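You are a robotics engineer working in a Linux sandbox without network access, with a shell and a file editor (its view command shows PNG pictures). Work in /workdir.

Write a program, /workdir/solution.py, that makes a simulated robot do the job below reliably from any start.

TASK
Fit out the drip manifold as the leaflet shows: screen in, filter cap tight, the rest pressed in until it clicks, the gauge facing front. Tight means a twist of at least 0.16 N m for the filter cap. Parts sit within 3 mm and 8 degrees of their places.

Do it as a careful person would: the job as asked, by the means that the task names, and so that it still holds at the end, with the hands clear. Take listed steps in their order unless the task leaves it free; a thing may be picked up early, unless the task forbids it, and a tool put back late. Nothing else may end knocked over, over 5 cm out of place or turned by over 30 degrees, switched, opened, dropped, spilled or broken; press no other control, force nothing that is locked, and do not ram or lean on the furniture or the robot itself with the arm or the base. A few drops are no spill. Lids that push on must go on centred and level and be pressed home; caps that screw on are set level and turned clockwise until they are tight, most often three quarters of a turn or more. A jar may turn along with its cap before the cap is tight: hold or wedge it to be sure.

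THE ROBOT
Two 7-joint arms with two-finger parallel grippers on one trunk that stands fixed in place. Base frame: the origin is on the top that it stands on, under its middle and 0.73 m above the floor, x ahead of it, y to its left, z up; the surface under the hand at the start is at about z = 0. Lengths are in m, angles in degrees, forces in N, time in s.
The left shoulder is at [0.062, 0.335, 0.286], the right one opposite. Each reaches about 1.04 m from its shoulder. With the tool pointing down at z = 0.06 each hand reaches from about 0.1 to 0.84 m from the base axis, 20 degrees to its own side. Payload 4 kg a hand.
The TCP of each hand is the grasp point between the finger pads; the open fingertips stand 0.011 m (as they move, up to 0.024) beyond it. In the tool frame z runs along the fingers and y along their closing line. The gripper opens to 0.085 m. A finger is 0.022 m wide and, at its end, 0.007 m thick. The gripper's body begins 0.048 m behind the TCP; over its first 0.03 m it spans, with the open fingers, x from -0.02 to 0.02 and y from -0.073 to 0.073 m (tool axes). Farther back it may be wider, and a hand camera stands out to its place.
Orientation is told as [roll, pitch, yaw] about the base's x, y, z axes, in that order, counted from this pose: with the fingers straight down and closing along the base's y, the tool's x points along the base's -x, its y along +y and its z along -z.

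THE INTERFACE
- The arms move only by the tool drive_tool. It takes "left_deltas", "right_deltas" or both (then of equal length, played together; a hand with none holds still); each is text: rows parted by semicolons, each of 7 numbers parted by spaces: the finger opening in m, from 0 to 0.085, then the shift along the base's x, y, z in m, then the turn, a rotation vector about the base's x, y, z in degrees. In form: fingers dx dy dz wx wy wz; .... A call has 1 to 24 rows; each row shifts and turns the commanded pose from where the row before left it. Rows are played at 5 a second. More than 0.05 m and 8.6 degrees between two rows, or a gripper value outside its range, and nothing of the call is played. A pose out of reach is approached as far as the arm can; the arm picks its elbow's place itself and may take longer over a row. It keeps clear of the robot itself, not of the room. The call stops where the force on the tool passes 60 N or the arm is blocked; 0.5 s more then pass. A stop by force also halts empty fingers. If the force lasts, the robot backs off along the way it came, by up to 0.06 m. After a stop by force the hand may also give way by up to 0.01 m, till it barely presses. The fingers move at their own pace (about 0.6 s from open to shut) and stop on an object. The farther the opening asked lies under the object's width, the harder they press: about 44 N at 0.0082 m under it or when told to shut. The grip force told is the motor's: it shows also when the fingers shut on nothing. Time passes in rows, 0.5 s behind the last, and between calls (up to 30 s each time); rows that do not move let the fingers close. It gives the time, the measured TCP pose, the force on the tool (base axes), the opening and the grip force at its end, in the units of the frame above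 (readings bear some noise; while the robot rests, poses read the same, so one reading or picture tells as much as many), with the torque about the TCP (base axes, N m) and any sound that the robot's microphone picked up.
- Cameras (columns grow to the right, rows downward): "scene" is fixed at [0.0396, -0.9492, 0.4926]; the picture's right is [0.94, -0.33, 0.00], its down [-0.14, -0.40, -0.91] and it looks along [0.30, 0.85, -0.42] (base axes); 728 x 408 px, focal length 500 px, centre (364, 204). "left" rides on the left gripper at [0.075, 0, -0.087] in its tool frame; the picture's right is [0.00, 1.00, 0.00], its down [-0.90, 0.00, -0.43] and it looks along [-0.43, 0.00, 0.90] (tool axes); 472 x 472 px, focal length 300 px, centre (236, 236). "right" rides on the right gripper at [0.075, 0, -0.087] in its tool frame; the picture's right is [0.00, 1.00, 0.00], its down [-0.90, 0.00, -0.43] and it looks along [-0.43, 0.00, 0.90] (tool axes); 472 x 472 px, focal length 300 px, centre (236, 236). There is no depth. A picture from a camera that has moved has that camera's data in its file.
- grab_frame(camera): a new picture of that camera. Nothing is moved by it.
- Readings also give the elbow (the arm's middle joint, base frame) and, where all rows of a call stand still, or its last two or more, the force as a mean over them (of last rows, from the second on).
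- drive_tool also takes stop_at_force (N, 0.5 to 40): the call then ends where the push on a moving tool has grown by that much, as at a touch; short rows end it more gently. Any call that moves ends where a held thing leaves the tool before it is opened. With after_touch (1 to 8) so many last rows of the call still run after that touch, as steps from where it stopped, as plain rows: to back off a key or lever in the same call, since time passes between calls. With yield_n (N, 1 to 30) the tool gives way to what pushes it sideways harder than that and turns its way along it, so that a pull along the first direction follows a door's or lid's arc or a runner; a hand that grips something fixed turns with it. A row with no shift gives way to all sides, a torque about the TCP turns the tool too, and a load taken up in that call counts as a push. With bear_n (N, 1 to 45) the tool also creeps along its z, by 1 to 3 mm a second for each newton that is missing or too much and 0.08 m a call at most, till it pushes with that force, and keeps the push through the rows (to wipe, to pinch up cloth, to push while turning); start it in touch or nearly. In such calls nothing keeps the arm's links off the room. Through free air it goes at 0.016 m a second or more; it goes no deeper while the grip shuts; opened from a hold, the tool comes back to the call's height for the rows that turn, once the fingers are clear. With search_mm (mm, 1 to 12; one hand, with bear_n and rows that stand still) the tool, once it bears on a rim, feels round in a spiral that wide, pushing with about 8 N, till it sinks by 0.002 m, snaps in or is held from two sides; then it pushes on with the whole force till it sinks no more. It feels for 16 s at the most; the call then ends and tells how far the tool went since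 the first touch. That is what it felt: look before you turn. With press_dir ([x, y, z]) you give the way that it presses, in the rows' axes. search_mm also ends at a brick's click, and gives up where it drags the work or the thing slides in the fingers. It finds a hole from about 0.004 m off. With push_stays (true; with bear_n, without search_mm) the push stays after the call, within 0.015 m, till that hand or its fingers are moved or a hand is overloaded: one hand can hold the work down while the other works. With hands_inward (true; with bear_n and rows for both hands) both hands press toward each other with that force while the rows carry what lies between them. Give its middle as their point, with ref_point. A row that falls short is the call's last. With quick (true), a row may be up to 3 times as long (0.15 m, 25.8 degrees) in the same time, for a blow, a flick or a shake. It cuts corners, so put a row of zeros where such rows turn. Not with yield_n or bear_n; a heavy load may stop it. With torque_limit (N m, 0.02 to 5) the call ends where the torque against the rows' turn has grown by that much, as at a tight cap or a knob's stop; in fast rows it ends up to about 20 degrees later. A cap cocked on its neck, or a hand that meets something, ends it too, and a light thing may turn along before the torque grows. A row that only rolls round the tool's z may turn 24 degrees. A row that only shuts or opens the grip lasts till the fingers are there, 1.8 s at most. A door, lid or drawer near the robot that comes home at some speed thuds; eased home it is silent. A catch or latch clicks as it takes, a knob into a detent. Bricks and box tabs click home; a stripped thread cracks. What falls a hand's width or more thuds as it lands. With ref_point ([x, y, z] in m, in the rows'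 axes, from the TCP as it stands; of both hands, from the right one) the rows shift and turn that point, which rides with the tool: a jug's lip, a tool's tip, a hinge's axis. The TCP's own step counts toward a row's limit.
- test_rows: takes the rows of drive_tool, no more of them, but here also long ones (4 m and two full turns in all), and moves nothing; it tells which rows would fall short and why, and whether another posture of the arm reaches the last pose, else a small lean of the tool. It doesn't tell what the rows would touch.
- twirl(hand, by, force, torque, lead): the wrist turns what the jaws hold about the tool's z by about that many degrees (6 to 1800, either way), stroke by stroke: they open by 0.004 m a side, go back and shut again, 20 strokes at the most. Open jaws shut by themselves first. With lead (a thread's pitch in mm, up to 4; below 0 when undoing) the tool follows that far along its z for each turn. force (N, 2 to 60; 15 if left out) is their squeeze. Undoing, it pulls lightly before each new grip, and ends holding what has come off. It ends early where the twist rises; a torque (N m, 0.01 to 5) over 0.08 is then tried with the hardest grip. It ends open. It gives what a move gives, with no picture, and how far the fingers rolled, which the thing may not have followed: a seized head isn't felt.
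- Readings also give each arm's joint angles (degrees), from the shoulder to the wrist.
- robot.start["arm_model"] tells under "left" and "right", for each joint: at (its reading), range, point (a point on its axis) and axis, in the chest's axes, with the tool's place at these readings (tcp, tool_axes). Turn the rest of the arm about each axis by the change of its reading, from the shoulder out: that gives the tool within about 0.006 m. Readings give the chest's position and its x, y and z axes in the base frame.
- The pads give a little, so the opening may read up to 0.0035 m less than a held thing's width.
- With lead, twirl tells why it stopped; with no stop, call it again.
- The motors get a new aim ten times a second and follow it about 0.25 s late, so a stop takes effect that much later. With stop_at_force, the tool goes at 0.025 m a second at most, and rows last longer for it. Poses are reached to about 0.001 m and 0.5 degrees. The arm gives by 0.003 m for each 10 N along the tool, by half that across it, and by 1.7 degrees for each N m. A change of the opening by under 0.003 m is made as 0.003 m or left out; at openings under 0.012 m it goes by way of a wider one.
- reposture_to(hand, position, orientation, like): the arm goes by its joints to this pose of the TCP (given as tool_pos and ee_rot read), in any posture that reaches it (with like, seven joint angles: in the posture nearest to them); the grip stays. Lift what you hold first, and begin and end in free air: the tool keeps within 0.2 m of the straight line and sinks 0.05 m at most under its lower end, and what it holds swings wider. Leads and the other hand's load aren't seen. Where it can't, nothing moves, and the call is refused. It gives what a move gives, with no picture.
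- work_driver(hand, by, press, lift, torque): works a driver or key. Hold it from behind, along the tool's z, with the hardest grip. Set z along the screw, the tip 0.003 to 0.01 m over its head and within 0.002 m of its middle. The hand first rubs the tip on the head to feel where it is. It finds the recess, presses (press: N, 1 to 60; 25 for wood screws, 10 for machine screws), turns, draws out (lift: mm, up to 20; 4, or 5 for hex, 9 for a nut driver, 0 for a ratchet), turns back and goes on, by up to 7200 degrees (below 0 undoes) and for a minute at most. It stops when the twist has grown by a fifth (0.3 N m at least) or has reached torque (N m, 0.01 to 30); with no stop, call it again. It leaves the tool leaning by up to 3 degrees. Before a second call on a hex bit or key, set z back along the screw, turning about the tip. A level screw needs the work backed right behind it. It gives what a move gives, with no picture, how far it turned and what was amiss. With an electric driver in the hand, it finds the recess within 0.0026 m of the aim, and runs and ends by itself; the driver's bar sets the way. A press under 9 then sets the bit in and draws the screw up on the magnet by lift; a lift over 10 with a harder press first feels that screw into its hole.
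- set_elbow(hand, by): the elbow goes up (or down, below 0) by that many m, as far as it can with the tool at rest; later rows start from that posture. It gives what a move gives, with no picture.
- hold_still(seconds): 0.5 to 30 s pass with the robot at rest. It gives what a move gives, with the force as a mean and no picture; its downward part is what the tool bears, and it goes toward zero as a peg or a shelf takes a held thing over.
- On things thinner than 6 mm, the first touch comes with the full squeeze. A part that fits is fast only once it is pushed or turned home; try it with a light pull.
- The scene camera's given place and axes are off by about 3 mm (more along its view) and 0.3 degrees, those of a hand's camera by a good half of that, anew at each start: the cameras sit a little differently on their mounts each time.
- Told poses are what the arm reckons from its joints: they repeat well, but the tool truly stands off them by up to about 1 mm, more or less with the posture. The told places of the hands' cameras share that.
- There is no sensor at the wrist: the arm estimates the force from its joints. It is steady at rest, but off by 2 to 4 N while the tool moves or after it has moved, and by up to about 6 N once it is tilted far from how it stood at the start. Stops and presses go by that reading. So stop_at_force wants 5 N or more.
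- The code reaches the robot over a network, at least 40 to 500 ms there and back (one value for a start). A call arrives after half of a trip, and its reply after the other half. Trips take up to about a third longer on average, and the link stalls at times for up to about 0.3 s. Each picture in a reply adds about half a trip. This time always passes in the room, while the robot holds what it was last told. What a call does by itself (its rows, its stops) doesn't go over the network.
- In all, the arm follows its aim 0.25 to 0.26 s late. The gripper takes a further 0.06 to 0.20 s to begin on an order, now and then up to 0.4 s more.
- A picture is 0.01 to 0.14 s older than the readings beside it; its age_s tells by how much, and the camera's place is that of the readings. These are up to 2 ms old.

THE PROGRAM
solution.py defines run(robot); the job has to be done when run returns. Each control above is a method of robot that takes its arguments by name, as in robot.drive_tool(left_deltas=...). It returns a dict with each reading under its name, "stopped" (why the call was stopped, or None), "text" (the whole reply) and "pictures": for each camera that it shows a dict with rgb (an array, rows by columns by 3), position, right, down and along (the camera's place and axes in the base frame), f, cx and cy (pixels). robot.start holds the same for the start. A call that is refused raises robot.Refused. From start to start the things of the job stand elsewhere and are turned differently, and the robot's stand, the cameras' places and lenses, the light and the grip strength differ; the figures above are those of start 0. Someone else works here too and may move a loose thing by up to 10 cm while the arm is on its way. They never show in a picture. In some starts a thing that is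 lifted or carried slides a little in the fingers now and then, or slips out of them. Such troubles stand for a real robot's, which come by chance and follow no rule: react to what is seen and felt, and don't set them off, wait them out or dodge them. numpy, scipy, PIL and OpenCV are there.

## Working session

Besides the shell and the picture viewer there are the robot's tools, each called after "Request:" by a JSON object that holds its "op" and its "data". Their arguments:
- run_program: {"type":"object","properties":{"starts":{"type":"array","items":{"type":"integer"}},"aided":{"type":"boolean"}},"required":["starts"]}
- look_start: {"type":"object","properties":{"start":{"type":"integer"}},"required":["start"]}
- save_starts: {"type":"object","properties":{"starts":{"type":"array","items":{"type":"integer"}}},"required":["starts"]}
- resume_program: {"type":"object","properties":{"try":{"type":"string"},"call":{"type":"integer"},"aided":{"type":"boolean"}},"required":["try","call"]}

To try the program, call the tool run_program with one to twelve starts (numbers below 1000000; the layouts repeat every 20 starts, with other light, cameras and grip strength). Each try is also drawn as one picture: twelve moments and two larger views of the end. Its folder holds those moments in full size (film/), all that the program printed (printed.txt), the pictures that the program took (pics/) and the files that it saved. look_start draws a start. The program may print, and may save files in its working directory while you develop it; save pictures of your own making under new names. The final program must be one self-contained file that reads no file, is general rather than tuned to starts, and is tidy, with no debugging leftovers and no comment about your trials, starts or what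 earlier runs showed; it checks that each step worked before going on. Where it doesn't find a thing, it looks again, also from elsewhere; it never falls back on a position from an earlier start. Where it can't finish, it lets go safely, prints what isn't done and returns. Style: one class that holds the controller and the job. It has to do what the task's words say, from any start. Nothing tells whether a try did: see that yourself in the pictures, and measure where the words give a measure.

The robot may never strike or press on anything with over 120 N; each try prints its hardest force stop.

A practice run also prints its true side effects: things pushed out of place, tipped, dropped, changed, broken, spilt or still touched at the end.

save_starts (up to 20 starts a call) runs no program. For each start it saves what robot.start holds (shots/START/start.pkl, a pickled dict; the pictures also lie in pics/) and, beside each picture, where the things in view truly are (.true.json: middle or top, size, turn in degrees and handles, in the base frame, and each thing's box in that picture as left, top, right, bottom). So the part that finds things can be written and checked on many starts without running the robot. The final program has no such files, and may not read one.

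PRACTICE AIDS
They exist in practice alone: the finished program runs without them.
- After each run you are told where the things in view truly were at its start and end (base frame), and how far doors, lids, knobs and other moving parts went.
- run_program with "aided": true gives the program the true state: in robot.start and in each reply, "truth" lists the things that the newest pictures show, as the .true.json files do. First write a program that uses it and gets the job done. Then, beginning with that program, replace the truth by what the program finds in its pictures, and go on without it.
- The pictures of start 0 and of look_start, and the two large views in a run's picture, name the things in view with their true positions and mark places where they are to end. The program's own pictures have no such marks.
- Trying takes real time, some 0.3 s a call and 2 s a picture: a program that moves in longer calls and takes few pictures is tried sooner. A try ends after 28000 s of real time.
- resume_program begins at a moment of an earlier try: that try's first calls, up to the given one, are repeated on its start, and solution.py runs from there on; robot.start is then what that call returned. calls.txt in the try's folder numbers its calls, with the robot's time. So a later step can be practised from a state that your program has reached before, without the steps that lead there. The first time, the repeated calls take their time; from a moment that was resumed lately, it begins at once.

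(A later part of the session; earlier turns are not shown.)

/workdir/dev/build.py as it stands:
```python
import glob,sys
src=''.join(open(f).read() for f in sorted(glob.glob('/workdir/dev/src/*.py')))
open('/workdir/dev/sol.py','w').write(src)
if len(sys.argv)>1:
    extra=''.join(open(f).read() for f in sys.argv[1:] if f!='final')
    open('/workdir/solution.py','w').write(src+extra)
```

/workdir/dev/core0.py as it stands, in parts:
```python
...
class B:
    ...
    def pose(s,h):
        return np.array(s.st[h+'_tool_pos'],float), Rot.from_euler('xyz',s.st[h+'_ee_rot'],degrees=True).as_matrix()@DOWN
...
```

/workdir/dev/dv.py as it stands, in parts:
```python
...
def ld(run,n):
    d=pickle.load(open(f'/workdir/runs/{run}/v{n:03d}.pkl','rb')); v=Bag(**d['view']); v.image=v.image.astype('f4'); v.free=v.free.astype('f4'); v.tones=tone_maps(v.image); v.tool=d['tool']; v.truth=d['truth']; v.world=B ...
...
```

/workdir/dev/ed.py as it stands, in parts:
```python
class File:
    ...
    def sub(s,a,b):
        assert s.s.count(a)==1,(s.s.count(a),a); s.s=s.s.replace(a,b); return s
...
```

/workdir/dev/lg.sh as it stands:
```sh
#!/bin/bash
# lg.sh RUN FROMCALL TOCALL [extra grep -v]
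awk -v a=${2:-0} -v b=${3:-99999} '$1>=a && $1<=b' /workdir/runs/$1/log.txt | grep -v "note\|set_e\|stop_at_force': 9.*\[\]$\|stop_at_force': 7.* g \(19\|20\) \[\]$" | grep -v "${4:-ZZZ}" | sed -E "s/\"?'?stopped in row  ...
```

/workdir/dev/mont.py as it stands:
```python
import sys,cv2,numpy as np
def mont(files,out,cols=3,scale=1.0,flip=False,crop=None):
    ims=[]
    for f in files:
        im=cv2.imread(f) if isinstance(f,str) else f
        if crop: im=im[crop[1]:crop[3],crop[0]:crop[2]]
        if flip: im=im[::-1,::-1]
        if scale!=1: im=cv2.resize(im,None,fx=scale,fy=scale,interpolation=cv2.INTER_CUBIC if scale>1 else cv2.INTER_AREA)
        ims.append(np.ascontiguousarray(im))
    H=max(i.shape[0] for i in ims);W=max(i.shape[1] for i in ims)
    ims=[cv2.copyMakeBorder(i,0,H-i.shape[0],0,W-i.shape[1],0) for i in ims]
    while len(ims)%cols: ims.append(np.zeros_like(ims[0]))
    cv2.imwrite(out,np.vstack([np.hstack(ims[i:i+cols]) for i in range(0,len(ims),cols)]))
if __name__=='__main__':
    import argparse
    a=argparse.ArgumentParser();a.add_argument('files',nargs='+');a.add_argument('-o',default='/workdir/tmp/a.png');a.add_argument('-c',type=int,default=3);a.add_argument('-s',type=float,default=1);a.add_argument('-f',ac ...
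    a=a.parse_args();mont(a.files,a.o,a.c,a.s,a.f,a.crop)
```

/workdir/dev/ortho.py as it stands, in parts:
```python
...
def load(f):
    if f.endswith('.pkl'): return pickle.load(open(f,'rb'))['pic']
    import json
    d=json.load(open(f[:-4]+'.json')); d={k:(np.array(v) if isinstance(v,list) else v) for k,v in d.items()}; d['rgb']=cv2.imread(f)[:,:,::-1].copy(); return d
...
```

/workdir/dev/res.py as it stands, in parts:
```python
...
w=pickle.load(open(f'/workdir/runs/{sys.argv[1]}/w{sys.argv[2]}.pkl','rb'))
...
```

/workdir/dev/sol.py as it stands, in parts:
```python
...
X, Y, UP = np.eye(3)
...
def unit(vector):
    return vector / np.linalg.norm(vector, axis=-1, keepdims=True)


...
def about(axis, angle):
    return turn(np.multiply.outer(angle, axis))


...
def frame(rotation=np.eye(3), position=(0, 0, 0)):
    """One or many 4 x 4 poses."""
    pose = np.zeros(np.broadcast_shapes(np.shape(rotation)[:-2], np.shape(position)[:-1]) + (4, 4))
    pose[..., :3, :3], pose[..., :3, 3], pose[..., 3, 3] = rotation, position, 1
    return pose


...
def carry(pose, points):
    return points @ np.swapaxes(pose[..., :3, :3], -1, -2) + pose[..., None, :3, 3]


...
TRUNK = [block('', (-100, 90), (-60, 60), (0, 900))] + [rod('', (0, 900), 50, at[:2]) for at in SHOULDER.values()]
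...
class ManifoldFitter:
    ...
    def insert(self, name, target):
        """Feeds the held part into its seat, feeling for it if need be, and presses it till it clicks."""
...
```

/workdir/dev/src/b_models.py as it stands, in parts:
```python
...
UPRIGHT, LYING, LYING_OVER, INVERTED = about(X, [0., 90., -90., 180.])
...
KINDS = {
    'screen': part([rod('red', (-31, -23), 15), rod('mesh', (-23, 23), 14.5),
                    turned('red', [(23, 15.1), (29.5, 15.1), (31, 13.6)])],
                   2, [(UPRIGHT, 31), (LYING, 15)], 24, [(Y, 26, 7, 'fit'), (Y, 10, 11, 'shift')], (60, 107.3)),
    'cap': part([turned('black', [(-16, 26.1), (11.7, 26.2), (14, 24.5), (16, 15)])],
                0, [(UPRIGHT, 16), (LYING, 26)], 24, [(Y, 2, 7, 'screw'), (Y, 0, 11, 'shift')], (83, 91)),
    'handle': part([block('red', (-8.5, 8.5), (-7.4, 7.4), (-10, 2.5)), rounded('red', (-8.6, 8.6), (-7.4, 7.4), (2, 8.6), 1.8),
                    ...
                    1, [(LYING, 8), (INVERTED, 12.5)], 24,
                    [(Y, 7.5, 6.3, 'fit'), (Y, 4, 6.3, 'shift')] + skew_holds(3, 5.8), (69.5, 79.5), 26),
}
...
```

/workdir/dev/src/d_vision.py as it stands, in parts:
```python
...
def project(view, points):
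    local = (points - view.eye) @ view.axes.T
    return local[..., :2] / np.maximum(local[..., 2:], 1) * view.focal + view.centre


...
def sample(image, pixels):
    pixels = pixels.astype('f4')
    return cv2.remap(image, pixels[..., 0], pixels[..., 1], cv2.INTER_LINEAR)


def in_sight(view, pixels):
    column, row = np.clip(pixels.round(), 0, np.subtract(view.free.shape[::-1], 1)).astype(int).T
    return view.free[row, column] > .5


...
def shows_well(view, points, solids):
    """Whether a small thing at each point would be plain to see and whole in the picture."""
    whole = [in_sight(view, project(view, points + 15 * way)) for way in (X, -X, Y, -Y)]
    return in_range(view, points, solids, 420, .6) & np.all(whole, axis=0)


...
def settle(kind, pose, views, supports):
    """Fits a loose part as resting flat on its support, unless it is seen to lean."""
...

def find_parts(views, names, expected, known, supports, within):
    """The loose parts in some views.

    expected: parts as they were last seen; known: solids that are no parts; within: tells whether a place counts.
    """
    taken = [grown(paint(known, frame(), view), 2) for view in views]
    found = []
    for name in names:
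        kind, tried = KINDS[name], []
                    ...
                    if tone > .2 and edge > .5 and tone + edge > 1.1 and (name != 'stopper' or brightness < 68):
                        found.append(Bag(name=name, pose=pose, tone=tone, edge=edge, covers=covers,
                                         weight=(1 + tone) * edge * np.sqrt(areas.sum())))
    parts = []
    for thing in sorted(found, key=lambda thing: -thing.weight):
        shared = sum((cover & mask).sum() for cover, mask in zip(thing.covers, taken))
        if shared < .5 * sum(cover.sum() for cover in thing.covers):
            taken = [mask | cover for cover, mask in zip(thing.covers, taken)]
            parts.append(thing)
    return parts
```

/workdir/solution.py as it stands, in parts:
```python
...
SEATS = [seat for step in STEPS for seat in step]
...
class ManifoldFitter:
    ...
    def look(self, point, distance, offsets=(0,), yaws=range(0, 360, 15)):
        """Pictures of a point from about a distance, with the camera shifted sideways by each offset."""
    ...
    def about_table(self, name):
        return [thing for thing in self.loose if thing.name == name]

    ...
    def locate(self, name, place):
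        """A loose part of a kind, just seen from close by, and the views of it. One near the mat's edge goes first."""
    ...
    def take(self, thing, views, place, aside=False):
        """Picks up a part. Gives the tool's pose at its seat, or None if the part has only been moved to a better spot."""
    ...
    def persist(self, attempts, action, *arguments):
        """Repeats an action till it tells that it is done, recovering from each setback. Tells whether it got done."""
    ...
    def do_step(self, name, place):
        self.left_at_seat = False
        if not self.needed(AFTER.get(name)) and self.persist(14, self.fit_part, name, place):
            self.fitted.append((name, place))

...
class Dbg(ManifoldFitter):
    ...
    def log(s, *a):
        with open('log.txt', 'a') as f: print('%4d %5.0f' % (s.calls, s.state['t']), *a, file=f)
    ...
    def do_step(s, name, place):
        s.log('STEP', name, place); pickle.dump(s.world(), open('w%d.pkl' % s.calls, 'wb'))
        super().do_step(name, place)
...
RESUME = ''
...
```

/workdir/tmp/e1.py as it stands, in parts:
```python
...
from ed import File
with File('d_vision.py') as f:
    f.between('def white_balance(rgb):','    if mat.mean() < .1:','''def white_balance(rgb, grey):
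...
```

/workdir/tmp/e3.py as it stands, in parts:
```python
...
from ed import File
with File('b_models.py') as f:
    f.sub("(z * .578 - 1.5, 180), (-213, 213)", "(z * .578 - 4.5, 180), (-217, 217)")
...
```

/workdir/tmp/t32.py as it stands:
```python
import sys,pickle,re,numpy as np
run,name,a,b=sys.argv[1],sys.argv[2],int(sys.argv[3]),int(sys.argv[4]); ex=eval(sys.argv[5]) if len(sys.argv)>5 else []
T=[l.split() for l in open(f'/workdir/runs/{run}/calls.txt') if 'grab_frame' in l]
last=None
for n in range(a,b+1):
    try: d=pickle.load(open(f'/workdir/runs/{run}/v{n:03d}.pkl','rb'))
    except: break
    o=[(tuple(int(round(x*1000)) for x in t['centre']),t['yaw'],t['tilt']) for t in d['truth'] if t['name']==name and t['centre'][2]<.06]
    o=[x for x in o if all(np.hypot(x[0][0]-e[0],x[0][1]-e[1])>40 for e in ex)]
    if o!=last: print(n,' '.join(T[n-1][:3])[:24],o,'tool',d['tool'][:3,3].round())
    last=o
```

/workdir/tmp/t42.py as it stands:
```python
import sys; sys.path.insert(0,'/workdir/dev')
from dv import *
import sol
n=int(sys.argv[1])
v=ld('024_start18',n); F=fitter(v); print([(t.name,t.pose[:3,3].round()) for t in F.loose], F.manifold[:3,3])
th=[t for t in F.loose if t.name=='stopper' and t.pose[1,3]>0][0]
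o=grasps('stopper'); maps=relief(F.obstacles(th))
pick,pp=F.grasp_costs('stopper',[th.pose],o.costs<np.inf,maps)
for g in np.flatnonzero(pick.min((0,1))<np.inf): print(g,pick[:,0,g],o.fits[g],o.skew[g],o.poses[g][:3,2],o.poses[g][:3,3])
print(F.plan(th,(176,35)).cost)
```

View /workdir/tmp/a.png

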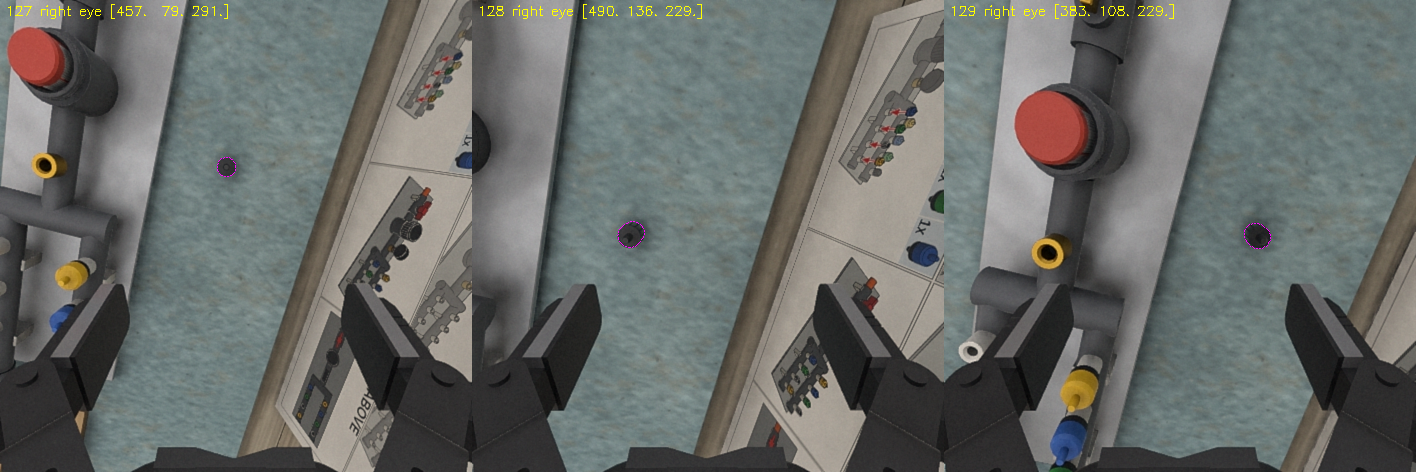

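```bash
cd /workdir; dev/lg.sh 024_start4 30 190 | cut -c1-210 | head -70; python3 tmp/t32.py 024_start4 'filter cap' 1 60
```

```text
 30 52 searched [] 746
 30 52 board [324.8 30.2] man [274.7 29.6 -0.3] [-0.1 0. -90. ] {left: array([-0.8, -0.3, 2. , -0.1, -0.1, -0. ]), right: array([0.1, 0.1, -0.6, -0.1, 0.1, -0. ])}
 30 52 STEP screen (-78, 0)
 35 59 plan screen [354.4 359.4 40. ] axis [-0. -0. 10.] t0.88 e0.90 TRUE-est [-0.4 0.6 -0. ] tilt 0 | left cost 0.2 w 30 lean 15 15 seats 0.4s
 42 72 v14 picked w 30.4 g 37
 44 75 v15 line fit [-0.3 -0.4 0.2] 0deg s0.83 TRUE-est [0.1 -0.2 -0.5] tilt 0 corr [0.3 0.2 -0.3] z 104.3
 46 80 l {saf: 6} p [277.6 106.9 144.9] F [1.8, -1.4, 0.6] w 30.4 g 37 []
 47 84 l {saf: 7} p [277.6 106.7 104.7] F [2.1, -1.7, 1.8] w 30.4 g 36 [TOUCH]
 49 88 see_home screen
 51 89 v16 stands True TRUE-est [0.2 -0.6 0.2] tilt 0
 51 89 STEP cap (-78, 0)
 55 94 plan cap [245.1 362.6 25. ] axis [-0. 0. 10.] t0.88 e0.98 TRUE-est [-0.1 0.4 -0. ] tilt 0 | left cost 1.6 w 52 lean 25 25 [385.9 386.5 43.2] 1.3s
 57 100 SETBACK RuntimeError: the cap was no longer where it had been seen
 63 108 plan cap [235.5 272.5 25. ] axis [-0. -0. 10.] t0.87 e0.94 TRUE-est [0.5 0.5 -0. ] tilt 0 | left cost 1.6 w 52 lean 25 25 [385.9 386.7 43.2] 1.5s
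 69 119 v22 picked w 52.2 g 36
 71 124 l {saf: 7} p [386.1 387. 43.5] F [0.5, -0.8, 1.4] w 52.2 g 36 []
 78 133 plan cap [385.1 389.5 25. ] axis [-0. -0. 10.] t0.89 e0.89 TRUE-est [-0.1 0.5 -0. ] tilt 0 | left cost 0.1 w 52 lean 0 0 seats 0.2s
 85 144 v25 picked w 50.4 g 27
 86 146 l {} p [376.6 266.3 131.4] F [1.3, -0.7, -0.2] w 45.8 g 0 [stopped in row 7 (left hand): the held thing left the tool]
 86 146 travel failed the cap slipped out of the fingers to [274.9 107.6 118.2] gap [189. 11.3]
 86 146 SETBACK RuntimeError: the cap slipped out of the fingers
 87 148 SEARCH [cap] 1268
 89 149 searched [] 1105
 93 154 plan cap [468. 280.2 29.1] axis [0. 0. 10.] t0.85 e0.92 TRUE-est [-1. -0.2 -4.1] tilt 180 | left cost 0.1 w 52 lean 0 0 seats 0.3s
 99 163 v29 picked w 52.2 g 35
 101 167 travel failed the left hand did not arrive: it fell short to [274.9 107.6 118.2] gap [3.3 0.3]
 101 167 SETBACK RuntimeError: the left hand did not arrive: it fell short
 104 174 l {saf: 7} p [423.9 210.1 40.1] F [0.4, -1.0, 1.3] w 52.2 g 35 []
 110 180 plan cap [424.2 209.3 29.3] axis [0. -0. 10.] t0.80 e0.96 TRUE-est [-0.2 0.7 -4.3] tilt 180 | left cost 0.1 w 52 lean 0 0 seats 0.3s
 116 190 v32 picked w 50.4 g 26
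 119 194 v33 line fit [-6.5 -0.5 4.7] 7deg s0.59 TRUE-est [-1.6 -0.4 4.1] tilt 179 corr None z 98.2
 119 194 SETBACK RuntimeError: the cap has shifted in the fingers
 122 201 l {saf: 7} p [423.8 208.8 40.4] F [1.2, -1.3, -0.4] w 50.0 g 26 []
 128 208 plan cap [423.6 208.5 29. ] axis [0. -0. 10.] t0.81 e0.96 TRUE-est [-0.6 0.5 -4. ] tilt 180 | left cost 0.1 w 52 lean 0 0 seats 0.4s
 134 221 v36 picked w 50.4 g 27
 137 224 v37 line fit [-5.8 -0.7 4.3] 8deg s0.58 TRUE-est [-0.4 -0.3 4.2] tilt 180 corr None z 98.2
 137 224 SETBACK RuntimeError: the cap has shifted in the fingers
 140 231 l {saf: 7} p [424.7 208.9 41. ] F [0.0, -1.9, -0.7] w 50.0 g 27 []
 146 239 plan cap [425.1 208.4 29.4] axis [0. -0. 10.] t0.81 e0.96 TRUE-est [-1.1 0.6 -4.4] tilt 180 | left cost 0.1 w 52 lean 0 0 seats 0.4s
 152 251 v40 picked w 50.4 g 27
 155 255 v41 line fit [0.3 -0.6 -0.2] 13deg s0.53 TRUE-est [-1.1 0.2 4. ] tilt 180 corr [0.4 0.2 -0.2] z 98.2
 157 260 l {saf: 6} p [276.4 107.7 97.9] F [-0.3, -2.6, 19.6] w 50.0 g 24 []
 158 327 twirl l {by: 1200, force: 20, lead: 3, torque: 0.27} p [276.5 107. 98.2] F [0.2, -0.9, 0.1] w 73.8 g 0 [fingers rolled: 1000.0, strokes: 6]
 159 386 twirl l {by: 1200, force: 20, lead: 3, torque: 0.27} p [276. 107.8 98.3] F [0.9, -1.3, 1.2] w 73.8 g 0 [fingers rolled: 720.0, strokes: 5]
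 160 446 twirl l {by: 1200, force: 20, lead: 3, torque: 0.27} p [275.2 109.4 97.6] F [0.9, -1.6, 0.4] w 73.8 g 0 [fingers rolled: 720.0, strokes: 5]
 161 506 twirl l {by: 1200, force: 20, lead: 3, torque: 0.27} p [276.1 108.5 97.3] F [0.6, -0.6, -0.4] w 73.8 g 0 [fingers rolled: 720.0, strokes: 5]
 162 518 twirl l {by: -1200, force: 20, lead: -3} p [276. 109.1 104.9] F [0.3, -1.5, -0.9] w 50.0 g 47 [fingers rolled: -310.0, strokes: 2, stopped: it has come off its thread and is still held]
 162 518 SETBACK RuntimeError: the cap did not come tight at its seat
 165 524 l {saf: 7} p [425.4 209.4 41.5] F [-0.3, -2.2, -0.4] w 50.0 g 47 []
 171 531 plan cap [423.9 214.1 29.2] axis [0. 0. 10.] t0.81 e0.97 TRUE-est [-0.9 -0.1 -4.2] tilt 180 | left cost 0.1 w 52 lean 1 0 seats 0.4s
 177 543 v44 picked w 52.2 g 36
 179 546 travel failed the left hand did not arrive: it fell short to [274.9 107.6 118.2] gap [3.5 0.3]
 179 546 SETBACK RuntimeError: the left hand did not arrive: it fell short
 182 553 l {saf: 7} p [424.6 209.7 40.8] F [0.8, -1.7, -0.2] w 52.2 g 36 []
 188 559 plan cap [425.3 208.9 29.2] axis [-0. -0. 10.] t0.80 e0.98 TRUE-est [-0.3 0.1 -4.2] tilt 180 | left cost 0.1 w 52 lean 1 0 seats 0.6s
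1 5 8.1 s [((245, 363, 25), -114.0, 0)] tool [ 350. -427.  264.]
19 57 99.9 s [((239, 299, 25), -114.0, 0)] tool [248. 363.  86.]
20 61 105.9 s [((236, 273, 25), -114.0, 0)] tool [302. 322. 124.]
23 75 129.3 s [((385, 390, 25), -162.0, 0)] tool [360. 339. 132.]
26 89 149.2 s [((467, 280, 25), -50.0, 180)] tool [432. 266. 184.]
30 108 178.2 s [((424, 210, 25), -79.0, 180)] tool [420. 154. 133.]
33 119 193.8 s [] tool [276. 107. 118.]
34 126 206.9 s [((423, 209, 25), -17.0, 180)] tool [419. 154. 133.]
37 137 224.6 s [] tool [276. 107. 118.]
38 144 237.2 s [((424, 209, 25), 43.0, 180)] tool [420. 153. 134.]
41 155 255.3 s [] tool [275. 107. 118.]
42 169 529.4 s [((423, 214, 25), 133.0, 180)] tool [449. 159. 135.]
45 186 557.9 s [((425, 209, 25), 133.0, 180)] tool [420. 154. 134.]
48 198 577.5 s [] tool [276. 107. 119.]
49 207 591.2 s [((423, 204, 25), 34.0, 180)] tool [406. 157. 133.]
52 219 607.3 s [] tool [276. 107. 119.]
53 228 620.9 s [((424, 210, 25), 34.0, 180)] tool [405. 158. 134.]
56 245 649.1 s [((425, 209, 25), -26.0, 180)] tool [394. 164. 134.]
59 257 667.0 s [] tool [276. 107. 120.]
60 267 682.7 s [((423, 214, 25), -113.0, 180)] tool [374. 229. 134.]
```

```bash
cd /workdir; cat > tmp/t43.py <<'E'
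import sys; sys.path.insert(0,'/workdir/dev')
from dv import *
ims=[]
for n,p in ((17,(245,363,25)),(18,(245,363,25)),(23,(385,390,25)),(25-1,(385,390,25)),(26,(467,280,25)),(27,(467,280,25)),(28,(467,280,25)),(29,(467,280,25))):
    v=ld('024_start4',n); c=project(v,np.array(p,float))
    im=(255*(v.image[:,:,::-1].clip(0,255)/255)**.6).astype('u1')
    ims.append(cv2.resize(cv2.getRectSubPix(im,(130,130),tuple(map(float,c))),None,fx=2.6,fy=2.6,interpolation=cv2.INTER_CUBIC))
mont(ims,'/workdir/tmp/a.png',4)
E
python3 tmp/t43.py; grep -h "SETBACK.*slipped" runs/*/log.txt | awk '{print $6}' | sort | uniq -c; ls runs/*/log.txt | wc -l
```

```text
      2 blue
      2 cap
      5 green
      2 handle
      2 stopper
      3 yellow
46
```

View /workdir/tmp/a.png

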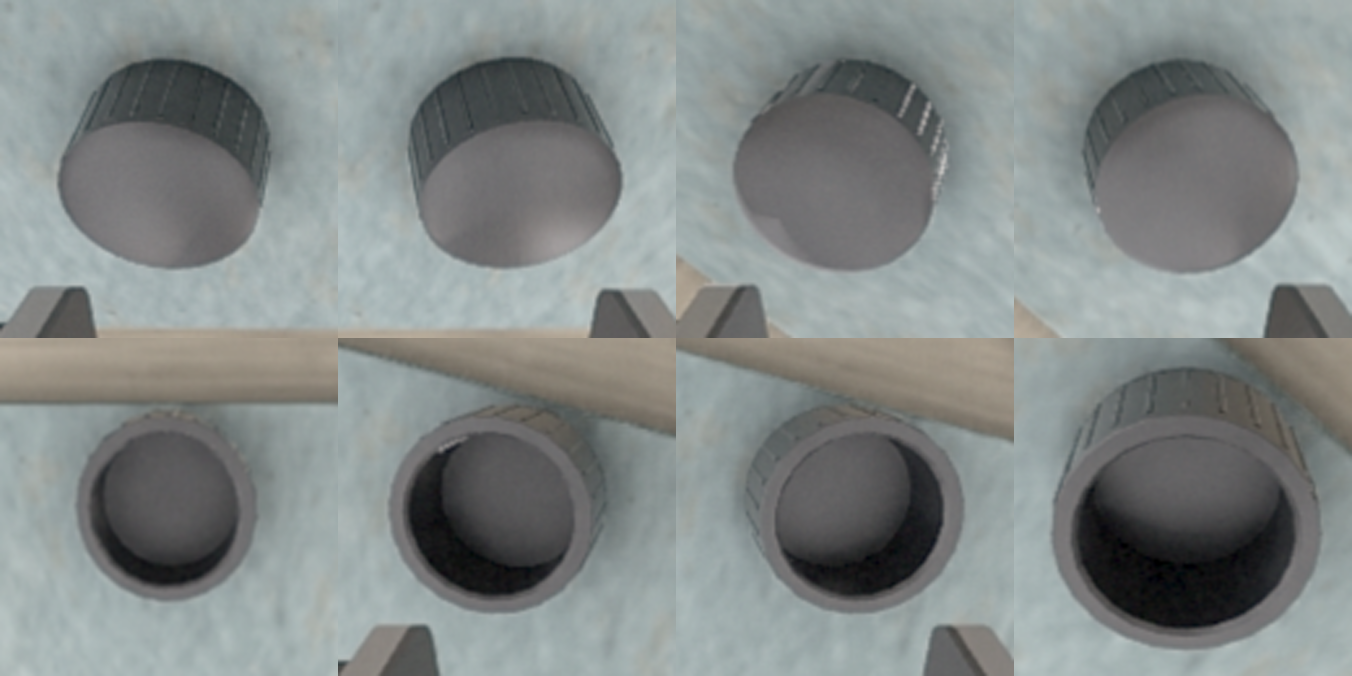

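```bash
cd /workdir; cp -r dev/src tmp/src_ctx8; cat > tmp/e2.py <<'E'
import sys; sys.path.insert(0,'/workdir/dev')
from ed import File
with File('b_models.py') as f:
    f.sub("0, [(UPRIGHT, 16), (LYING, 26)], 24,","0, [(UPRIGHT, 16), (LYING, 26), (INVERTED, 16)], 24,")
    f.sub("(Y, 4, 6.3, 'shift')] + skew","(Y, 4, 6.3, 'shift'), (Y, -2, 6.8, 'shift')] + skew")
with File('d_vision.py') as f:
    f.sub('''def find_parts(''','''def hollowness(pose, views):
    """How much the end of the cap that is taken for its mouth looks hollow (above 0) or closed, as far as it is seen."""
    spokes, total = about(UP, np.arange(0, 360, 10.)) @ X, 0
    for view in views:
        rim, inside = (project(view, carry(pose, radius * spokes - 15 * UP)) for radius in (23.8, 17))
        facing = unit(pose[:3, 3] - 15 * pose[:3, 2] - view.eye) @ pose[:3, 2]
        if facing > .3 and in_sight(view, rim).mean() > .8:
            rim, inside = (sample(view.image, pixels[None, in_sight(view, rim)]).mean(2) for pixels in (rim, inside))
            total += facing * np.clip((.62 - np.percentile(inside, 15) / np.median(rim)) / .2, -1, 1)
    return total


def right_way_round(pose, views, expected, supports):
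    """The cap's pose with its mouth at the end that looks hollow, or else where it was last known to be."""
    flipped = pose @ frame(INVERTED)
    earlier = sum(thing.pose[:3, 2] @ pose[:3, 2] for thing in expected if thing.name == 'cap')
    if hollowness(pose, views) - hollowness(flipped, views) + .25 * earlier < 0:
        return settle(KINDS['cap'], flipped, views, supports)[0]
    return pose


def find_parts(''')
    f.sub('''            parts.append(thing)
''','''            parts.append(thing)
            if thing.name == 'cap':
                thing.pose = right_way_round(thing.pose, views, expected, supports)
''')
E
python3 tmp/e2.py; python3 dev/build.py; python3 tmp/t42.py 130 | tail -1; cat > tmp/t44.py <<'E'
import sys; sys.path.insert(0,'/workdir/dev')
from dv import *
seen=set()
for run in sorted(os.listdir('runs'))[::-1][:26]:
    out=[]
    for n in range(6,62):
        if not os.path.exists(f'runs/{run}/v{n:03d}.pkl'): break
        d=pickle.load(open(f'runs/{run}/v{n:03d}.pkl','rb'))
        T=[t for t in d['truth'] or [] if t['name']=='filter cap' and t['centre'][2]<.04]
        if not T or d['world']['manifold'] is None or (run=='024_start18'): continue
        v=ld(run,n); p=np.array(T[0]['centre'])*1000
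        if not shows_well(v,p[None],TRUNK)[0]: continue
        P=frame(about(X,float(T[0]['tilt'])),p)
        out.append('%s%.1f'%('I' if T[0]['tilt']>90 else '',hollowness(P,[v])-hollowness(P@frame(INVERTED),[v])))
    print(run,*out)
E
python3 tmp/t44.py; cat dev/res.py
```

```text
4.310659611745874
024_start8 0.7 0.9 0.0 0.9 0.7 0.7 0.4 0.9 0.9 0.9
024_start4 0.0 0.7 0.7 0.0 0.7 0.7 0.9 0.9 0.5 I1.0 I0.9 I0.9 I0.9 I0.9 I0.9 I0.9 I0.9 I0.9 I0.9 I0.9 I0.9 I0.9 I0.9 I0.9 I0.9 I0.9 I0.9 I0.9 I0.9 I0.9 I0.9 I0.9 I0.9 I0.9 I0.9 I0.9 I0.9 I0.9 I0.9
024_start36 0.6 0.9 0.0 0.0 0.7 0.7 0.4 0.9 0.9 0.8
024_start32 0.7 0.6 0.7 0.7 0.7 0.7 0.6 0.9 0.9 0.5
024_start19 1.0 0.9 0.5 0.4 0.4 0.8 0.9 0.3
024_start18
024_start17 0.9 0.9 0.9 0.9 0.9 0.9 0.9 0.9
024_start15 0.6 0.7 0.6 0.7 0.7 0.4 0.7 0.9 0.9
024_start14 1.0 0.9 1.0 0.8 0.7 0.7 0.7 0.8 0.8 0.9 0.9
024_start13 1.0 0.0 0.9 0.7 0.6 0.3 0.9 0.9 0.4
024_start10 0.6 0.5 0.2 0.7 0.7 0.6 0.9 0.9 0.9
024_start1 0.7 0.9 0.7 0.7 0.7 0.9 0.9 0.9
023_start8
022_start8 0.7 0.9 0.0 0.8 0.7 0.7 0.6 0.9 0.9 0.9
022_start4 0.8 0.9 0.7 0.7 0.6
022_start13 1.0 0.0 0.9 0.7 0.7 0.5 0.9 0.9 0.3
022_start11 0.7 0.6 0.7 0.7 0.7 0.6 0.9 0.9
022_start10 0.6 0.0 0.7 0.5 0.6 0.7 0.4 0.9 0.8 0.8
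022_start1 0.7 0.9 0.0 0.7 0.7 0.7 0.9 0.9 0.9
021_start7
020_start9 1.0 0.9 0.0 0.7 0.7 0.5 0.9 0.9 0.8
020_start7 0.7 1.0 0.7 0.7 0.8 0.9 0.9 0.6 0.9 0.9 0.7
020_start6 0.9 0.9 0.8 0.9 0.9 0.9 0.9
020_start4 0.4 0.7 0.7 0.7 0.6 0.7 0.2 0.7 0.7 0.5 0.1 0.9 0.9 0.7
020_start20 0.7 0.8 0.8 0.9 0.7 0.7 0.7 0.7 0.7 0.9 0.9 0.7
020_start1 0.7 0.9 0.7 0.7 0.7 0.9 0.9 0.9 0.9 0.9 0.9
"""res.py RUN WCALL STOP ['python code on w'] -> debug solution.py that resumes with that world"""
import sys,pickle,subprocess
import numpy as np
from types import SimpleNamespace as Bag
w=pickle.load(open(f'/workdir/runs/{sys.argv[1]}/w{sys.argv[2]}.pkl','rb'))
if len(sys.argv)>4: exec(sys.argv[4])
subprocess.run(['python3','/workdir/dev/build.py','/workdir/dev/dbg.py'])
s=open('/workdir/solution.py').read()
s=s.replace("RESUME = ''","RESUME = '%s'"%pickle.dumps(w).hex()).replace("STOP = None","STOP = "+sys.argv[3])
open('/workdir/solution.py','w').write(s)
```

```bash
cd /workdir; python3 dev/res.py 024_start4 30 2; cat >> solution.py <<'E'

_ways = ways_to_put_down
def run(robot):
    global ways_to_put_down
    d = Dbg(robot); vars(d).update(pickle.loads(bytes.fromhex(RESUME)))
    ways_to_put_down = lambda kind: [w for w in _ways(kind) if abs(w[0][2, 2]) < .1]
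    for name in ('screen', 'cap'):
        d.persist(3, lambda: d.take(*d.locate(name, (-78, 0)), (-78, 0), aside=True) is None)
        th = d.about_table(name)[0]; ax = th.pose[:3, 2]; yaw = np.degrees(np.arctan2(ax[1], ax[0]))
        d.log('LAID', name, th.pose[:3, 3], ax)
        for s in (1, -1):
            try:
                p = th.pose[:3, 3] + s * 60 * ax
                d.look(p, 200, yaws=(yaw + 90, yaw - 90)); d.log('v%d end' % d.n, s)
            except RuntimeError as e: d.log(e)
    ways_to_put_down = _ways
    for name, place in SEATS[:2]: d.do_step(name, place)
    d.log('END')
E
```

```text
(no output)
```

Request:
{"op": "resume_program", "data": {"try": "024_start4", "call": 30, "aided": true}}

```text
start 4: the program ran to its end; ended at 453 s after 135 calls; force stops 0; side effects: none; picture: runs/025_start4/film.png
truly, at the start (base frame, m): drip manifold middle [0.275, 0.03, 0.043], turned -90.0 degrees; filter screen middle [0.354, 0.36, 0.04], turned -100.0 degrees; filter cap middle [0.245, 0.363, 0.025], turned -114.0 degrees; valve handle middle [0.169, 0.254, 0.017], turned -143.0 degrees; pressure gauge middle [0.345, 0.29, 0.045], turned -90.0 degrees; blue dripper middle [0.407, -0.253, 0.019], turned 55.0 degrees; green dripper middle [0.129, -0.144, 0.01], turned -164.0 degrees; black stopper middle [0.374, -0.298, 0.017], turned 0.0 degrees; yellow dripper middle [0.254, -0.315, 0.019], turned 54.0 degrees; yellow dripper middle [0.383, -0.193, 0.019], turned 30.0 degrees; blue dripper middle [0.126, -0.091, 0.01], turned -28.0 degrees; green dripper middle [0.364, -0.363, 0.019], turned 19.0 degrees; black stopper middle [0.166, -0.003, 0.017], turned 57.0 degrees; manifold leaflet middle [0.608, 0.031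, 0.138], turned -90.0 degrees; manifold work board middle [0.325, 0.03, 0.012], turned -90.0 degrees
truly, at the end (base frame, m): drip manifold middle [0.275, 0.03, 0.043], turned -90.0 degrees; filter screen middle [0.276, 0.108, 0.06], turned -30.0 degrees; filter cap middle [0.275, 0.108, 0.083], turned 108.0 degrees; valve handle middle [0.169, 0.254, 0.017], turned -143.0 degrees; pressure gauge middle [0.345, 0.29, 0.045], turned -90.0 degrees; blue dripper middle [0.361, -0.363, 0.018], turned -30.0 degrees; green dripper middle [0.129, -0.144, 0.01], turned -164.0 degrees; blue dripper middle [0.126, -0.091, 0.01], turned -28.0 degrees; green dripper middle [0.334, -0.378, 0.018], turned -74.0 degrees; black stopper middle [0.165, -0.001, 0.017], turned 119.0 degrees; manifold work board middle [0.325, 0.03, 0.012], turned -90.0 degrees; manifold leaflet middle [0.608, 0.031, 0.138], turned -90.0 degrees
Setback: the cap cannot be grasped where it is.
Setback: the screen was no longer where it had been seen.
Setback: the screen did not go in.
```

```bash
cd /workdir; dev/lg.sh 025_start4 0 190 | cut -c1-200; python3 tmp/t32.py 025_start4 'filter screen' 1 60; ls runs/025_start4/v*.png | wc -l
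```

```text
 4 58 plan screen [354.4 359.5 40. ] axis [-0. -0. 10.] t0.89 e0.90 TRUE-est [-0.4 0.5 -0. ] tilt 0 | right cost 4.5 w 30 lean 38 52 [403.8 356.6 40.1] 1.2s
 14 84 v3 picked w 29.7 g 28
 17 94 r {saf: 7} p [403.5 356.7 40.6] F [-1.5, 1.1, 4.3] w 29.7 g 28 []
 19 98 LAID screen [384.6 389.4 23.2] [0.5 -0.9 -0. ]
 19 98 a place is out of reach
 19 98 a place is out of reach
 24 107 plan cap [245.6 363.3 25. ] axis [-0. 0. 10.] t0.79 e0.93 TRUE-est [-0.6 -0.3 -0. ] tilt 0 | left cost inf w 52 lean 90 90 seats 1.1s
 24 107 SETBACK LookupError: the cap cannot be grasped where it is
 25 113 LAID cap [245.6 363.3 25. ] [-0. 0. 1.]
 25 113 a place is out of reach
 25 113 a place is out of reach
 25 113 STEP screen (-78, 0)
 29 117 plan screen [384. 389. 24.1] axis [-5. 9. 0.] t0.79 e0.96 TRUE-est [-1. -0. -0.1] tilt 90 | left cost 3.8 w 30 lean 0 0 [437.6 187.3 40.5] 2.5s
 34 138 SETBACK RuntimeError: the screen was no longer where it had been seen
 40 146 plan screen [433.1 312.8 24. ] axis [-6. 8. 0.] t0.92 e0.93 TRUE-est [-0.1 0.2 0. ] tilt 90 | left cost 2.8 w 30 lean 0 0 [424.7 183.9 40.5] 2.6s
 48 165 v11 picked w 30.1 g 29
 52 173 l {saf: 7} p [424.5 184.5 41.5] F [0.3, -1.1, 1.2] w 30.1 g 28 []
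 62 194 plan screen [429.8 210.7 24.1] axis [-0. -10. -0.] t0.84 e0.96 TRUE-est [-0.8 0.3 -0.1] tilt 90 | right cost 1.2 w 30 lean 38 52 seats 0.3s
 69 209 v14 picked w 30.4 g 36
 71 214 v15 line fit [0.3 0.5 -0.7] 1deg s0.73 TRUE-est [0.4 0. -0.8] tilt 179 corr [0.4 -0.2 -0.2] z 93.3
 73 218 r {saf: 6} p [292.5 101.9 133.9] F [-0.2, 0.1, 0.9] w 30.4 g 36 []
 74 222 r {saf: 7} p [292.6 101.4 100.7] F [0.1, 0.4, 2.3] w 30.4 g 36 [TOUCH]
 75 240 r {bear_n: 10, search_mm: 4} p [294.2 103.8 100.7] F [0.9, 5.6, 5.7] w 30.4 g 36 [the right tool went since the first touch: [0.0016, 0.0022, 0.0002]]
 76 241 r {saf: 7} p [293.5 103.1 100.8] F [-0.9, 3.4, 0.0] w 30.4 g 36 [TOUCH]
 76 241 SETBACK RuntimeError: the screen did not go in
 79 250 r {saf: 7} p [442.3 180.9 42.8] F [-1.4, 2.1, 1.6] w 30.4 g 36 []
 86 260 plan screen [417.2 205.2 24.1] axis [5. -8. -0.] t0.90 e0.91 TRUE-est [-1.2 0.8 -0.1] tilt 90 | right cost 1.2 w 30 lean 38 52 seats 0.3s
 92 274 v18 picked w 29.7 g 29
 94 279 v19 line fit [0.4 0. -2. ] 1deg s0.77 TRUE-est [0.3 -0.2 -2.8] tilt 180 corr [0.3 0.3 0.8] z 93.3
 96 283 r {saf: 6} p [292.9 103.1 135.2] F [0.3, 0.7, 1.1] w 29.7 g 28 []
 97 287 r {saf: 7} p [292.4 102.4 100.8] F [-0.5, 0.0, 2.1] w 29.7 g 28 [TOUCH]
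 98 289 r {saf: 7} p [292.4 102.4 100.7] F [-0.7, 0.5, 1.4] w 29.7 g 28 [TOUCH]
 100 291 see_home screen
 102 294 v20 stands True TRUE-est [0.2 -0.6 0.2] tilt 180
 102 294 STEP cap (-78, 0)
 106 300 plan cap [246. 363. 25.] axis [-0. -0. 10.] t0.98 e0.98 TRUE-est [-1. -0. -0.] tilt 0 | right cost 1.5 w 52 lean 15 15 [423.8 210.2 42.6] 2.5s
 112 319 v23 picked w 51.4 g 33
 114 326 r {saf: 7} p [423.6 210.7 43.2] F [0.5, 0.6, 3.2] w 51.1 g 28 []
 121 334 plan cap [426. 210. 25.1] axis [-0. -0. 10.] t0.77 e0.94 TRUE-est [-1. -0. -0.1] tilt 0 | right cost 0.0 w 52 lean 0 0 seats 0.4s
 128 347 v26 picked w 52.2 g 36
 130 350 v27 line fit [-0.1 -0.2 0.2] 0deg s0.72 TRUE-est [-1. 0. 0.7] tilt 0 corr [1.5 0.4 -1. ] z 98.2
 132 354 r {saf: 6} p [276.1 107.9 105.9] F [-0.5, 0.1, 1.9] w 52.2 g 36 [TOUCH]
 133 415 twirl r {by: 1200, force: 20, lead: 3, torque: 0.27} p [276.4 108.1 99.8] F [0.8, 1.1, 1.9] w 64.8 g 0 [fingers rolled: 850.0, strokes: 6]
 134 451 twirl r {by: 1200, force: 20, lead: 3, torque: 0.27} p [276.1 108.1 98.5] F [0.7, 2.5, 1.4] w 64.8 g 0 [fingers rolled: 218.0, strokes: 4, stopped: the twist at the wrist rose to the torque a
 135 453 END
1 5 8.1 s [((354, 360, 40), -100.0, 0)] tool [346. 386. 131.]
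4 13 19.0 s [((383, 389, 24), 31.0, 90)] tool [320. 342. 119.]
8 23 38.6 s [((421, 333, 24), -143.0, 90)] tool [371. 412.  82.]
9 25 40.6 s [((433, 313, 24), -143.0, 90)] tool [332. 370. 133.]
12 32 56.1 s [((429, 211, 24), 0.0, 90)] tool [368. 205. 133.]
15 52 105.5 s [] tool [291. 103. 152.]
16 54 107.1 s [((416, 206, 24), 33.0, 90)] tool [480. 220. 133.]
19 64 137.7 s [] tool [292. 103. 152.]
27
```

```bash
cd /workdir; cat > tmp/t43.py <<'E'
import sys; sys.path.insert(0,'/workdir/dev')
from dv import *
ims=[]
for run,n,p in (('025_start4',3,(354,360,45)),('024_start4',16,(275,107,85)),('025_start4',20,(275,107,85)),('025_start4',19,(275,107,140)),('025_start4',4,(384,389,24)),('025_start4',9,(433,313,24)),('025_start4',14,(429,211,24)),('025_start4',18,(416,206,24))):
    v=ld(run,n); c=project(v,np.array(p,float))
    im=(255*(v.image[:,:,::-1].clip(0,255)/255)**.8).astype('u1')
    ims.append(cv2.resize(cv2.getRectSubPix(im,(170,170),tuple(map(float,c))),None,fx=2,fy=2,interpolation=cv2.INTER_CUBIC))
mont(ims,'/workdir/tmp/a.png',4)
E
python3 tmp/t43.py; grep -h -A12 '"filter screen"' shots/4/pics/*left*.true.json | tr -d ' \n' | cut -c1-600
```

```text
{"time_s":0.0,"things":[{"name":"dripmanifold","centre":[0.275,0.03,0.043],"size":[0.4,0.13,0.068],"yaw":-90.0,"tilt":0,"foot_top_z":[0.009,0.077],"box":[0,0,274,90]},{"name":"filterscreen","centre":[0.354,0.36,0.04],"size":[0.03,0.03,0.062],"yaw":-100.0,"tilt":0,"foot_top_z":[0.009,0.071],"box":[358,88,407,119]},{"name":"filtercap","centre":[0.245,0.363,0.025],"size":[0.052,0.052,0.032],"yaw":-114.0,"tilt":0,"foot_top_z":[0.009,0.041],"box":[368,0,424,23]},{"name":"valvehandle","centre":[0.169,0.254,0.017],"size":[0.052,0.015,0.02],"yaw":-143.0,"tilt":90,"foot_top_z":[0.009,0.024]},{"name":"p
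```

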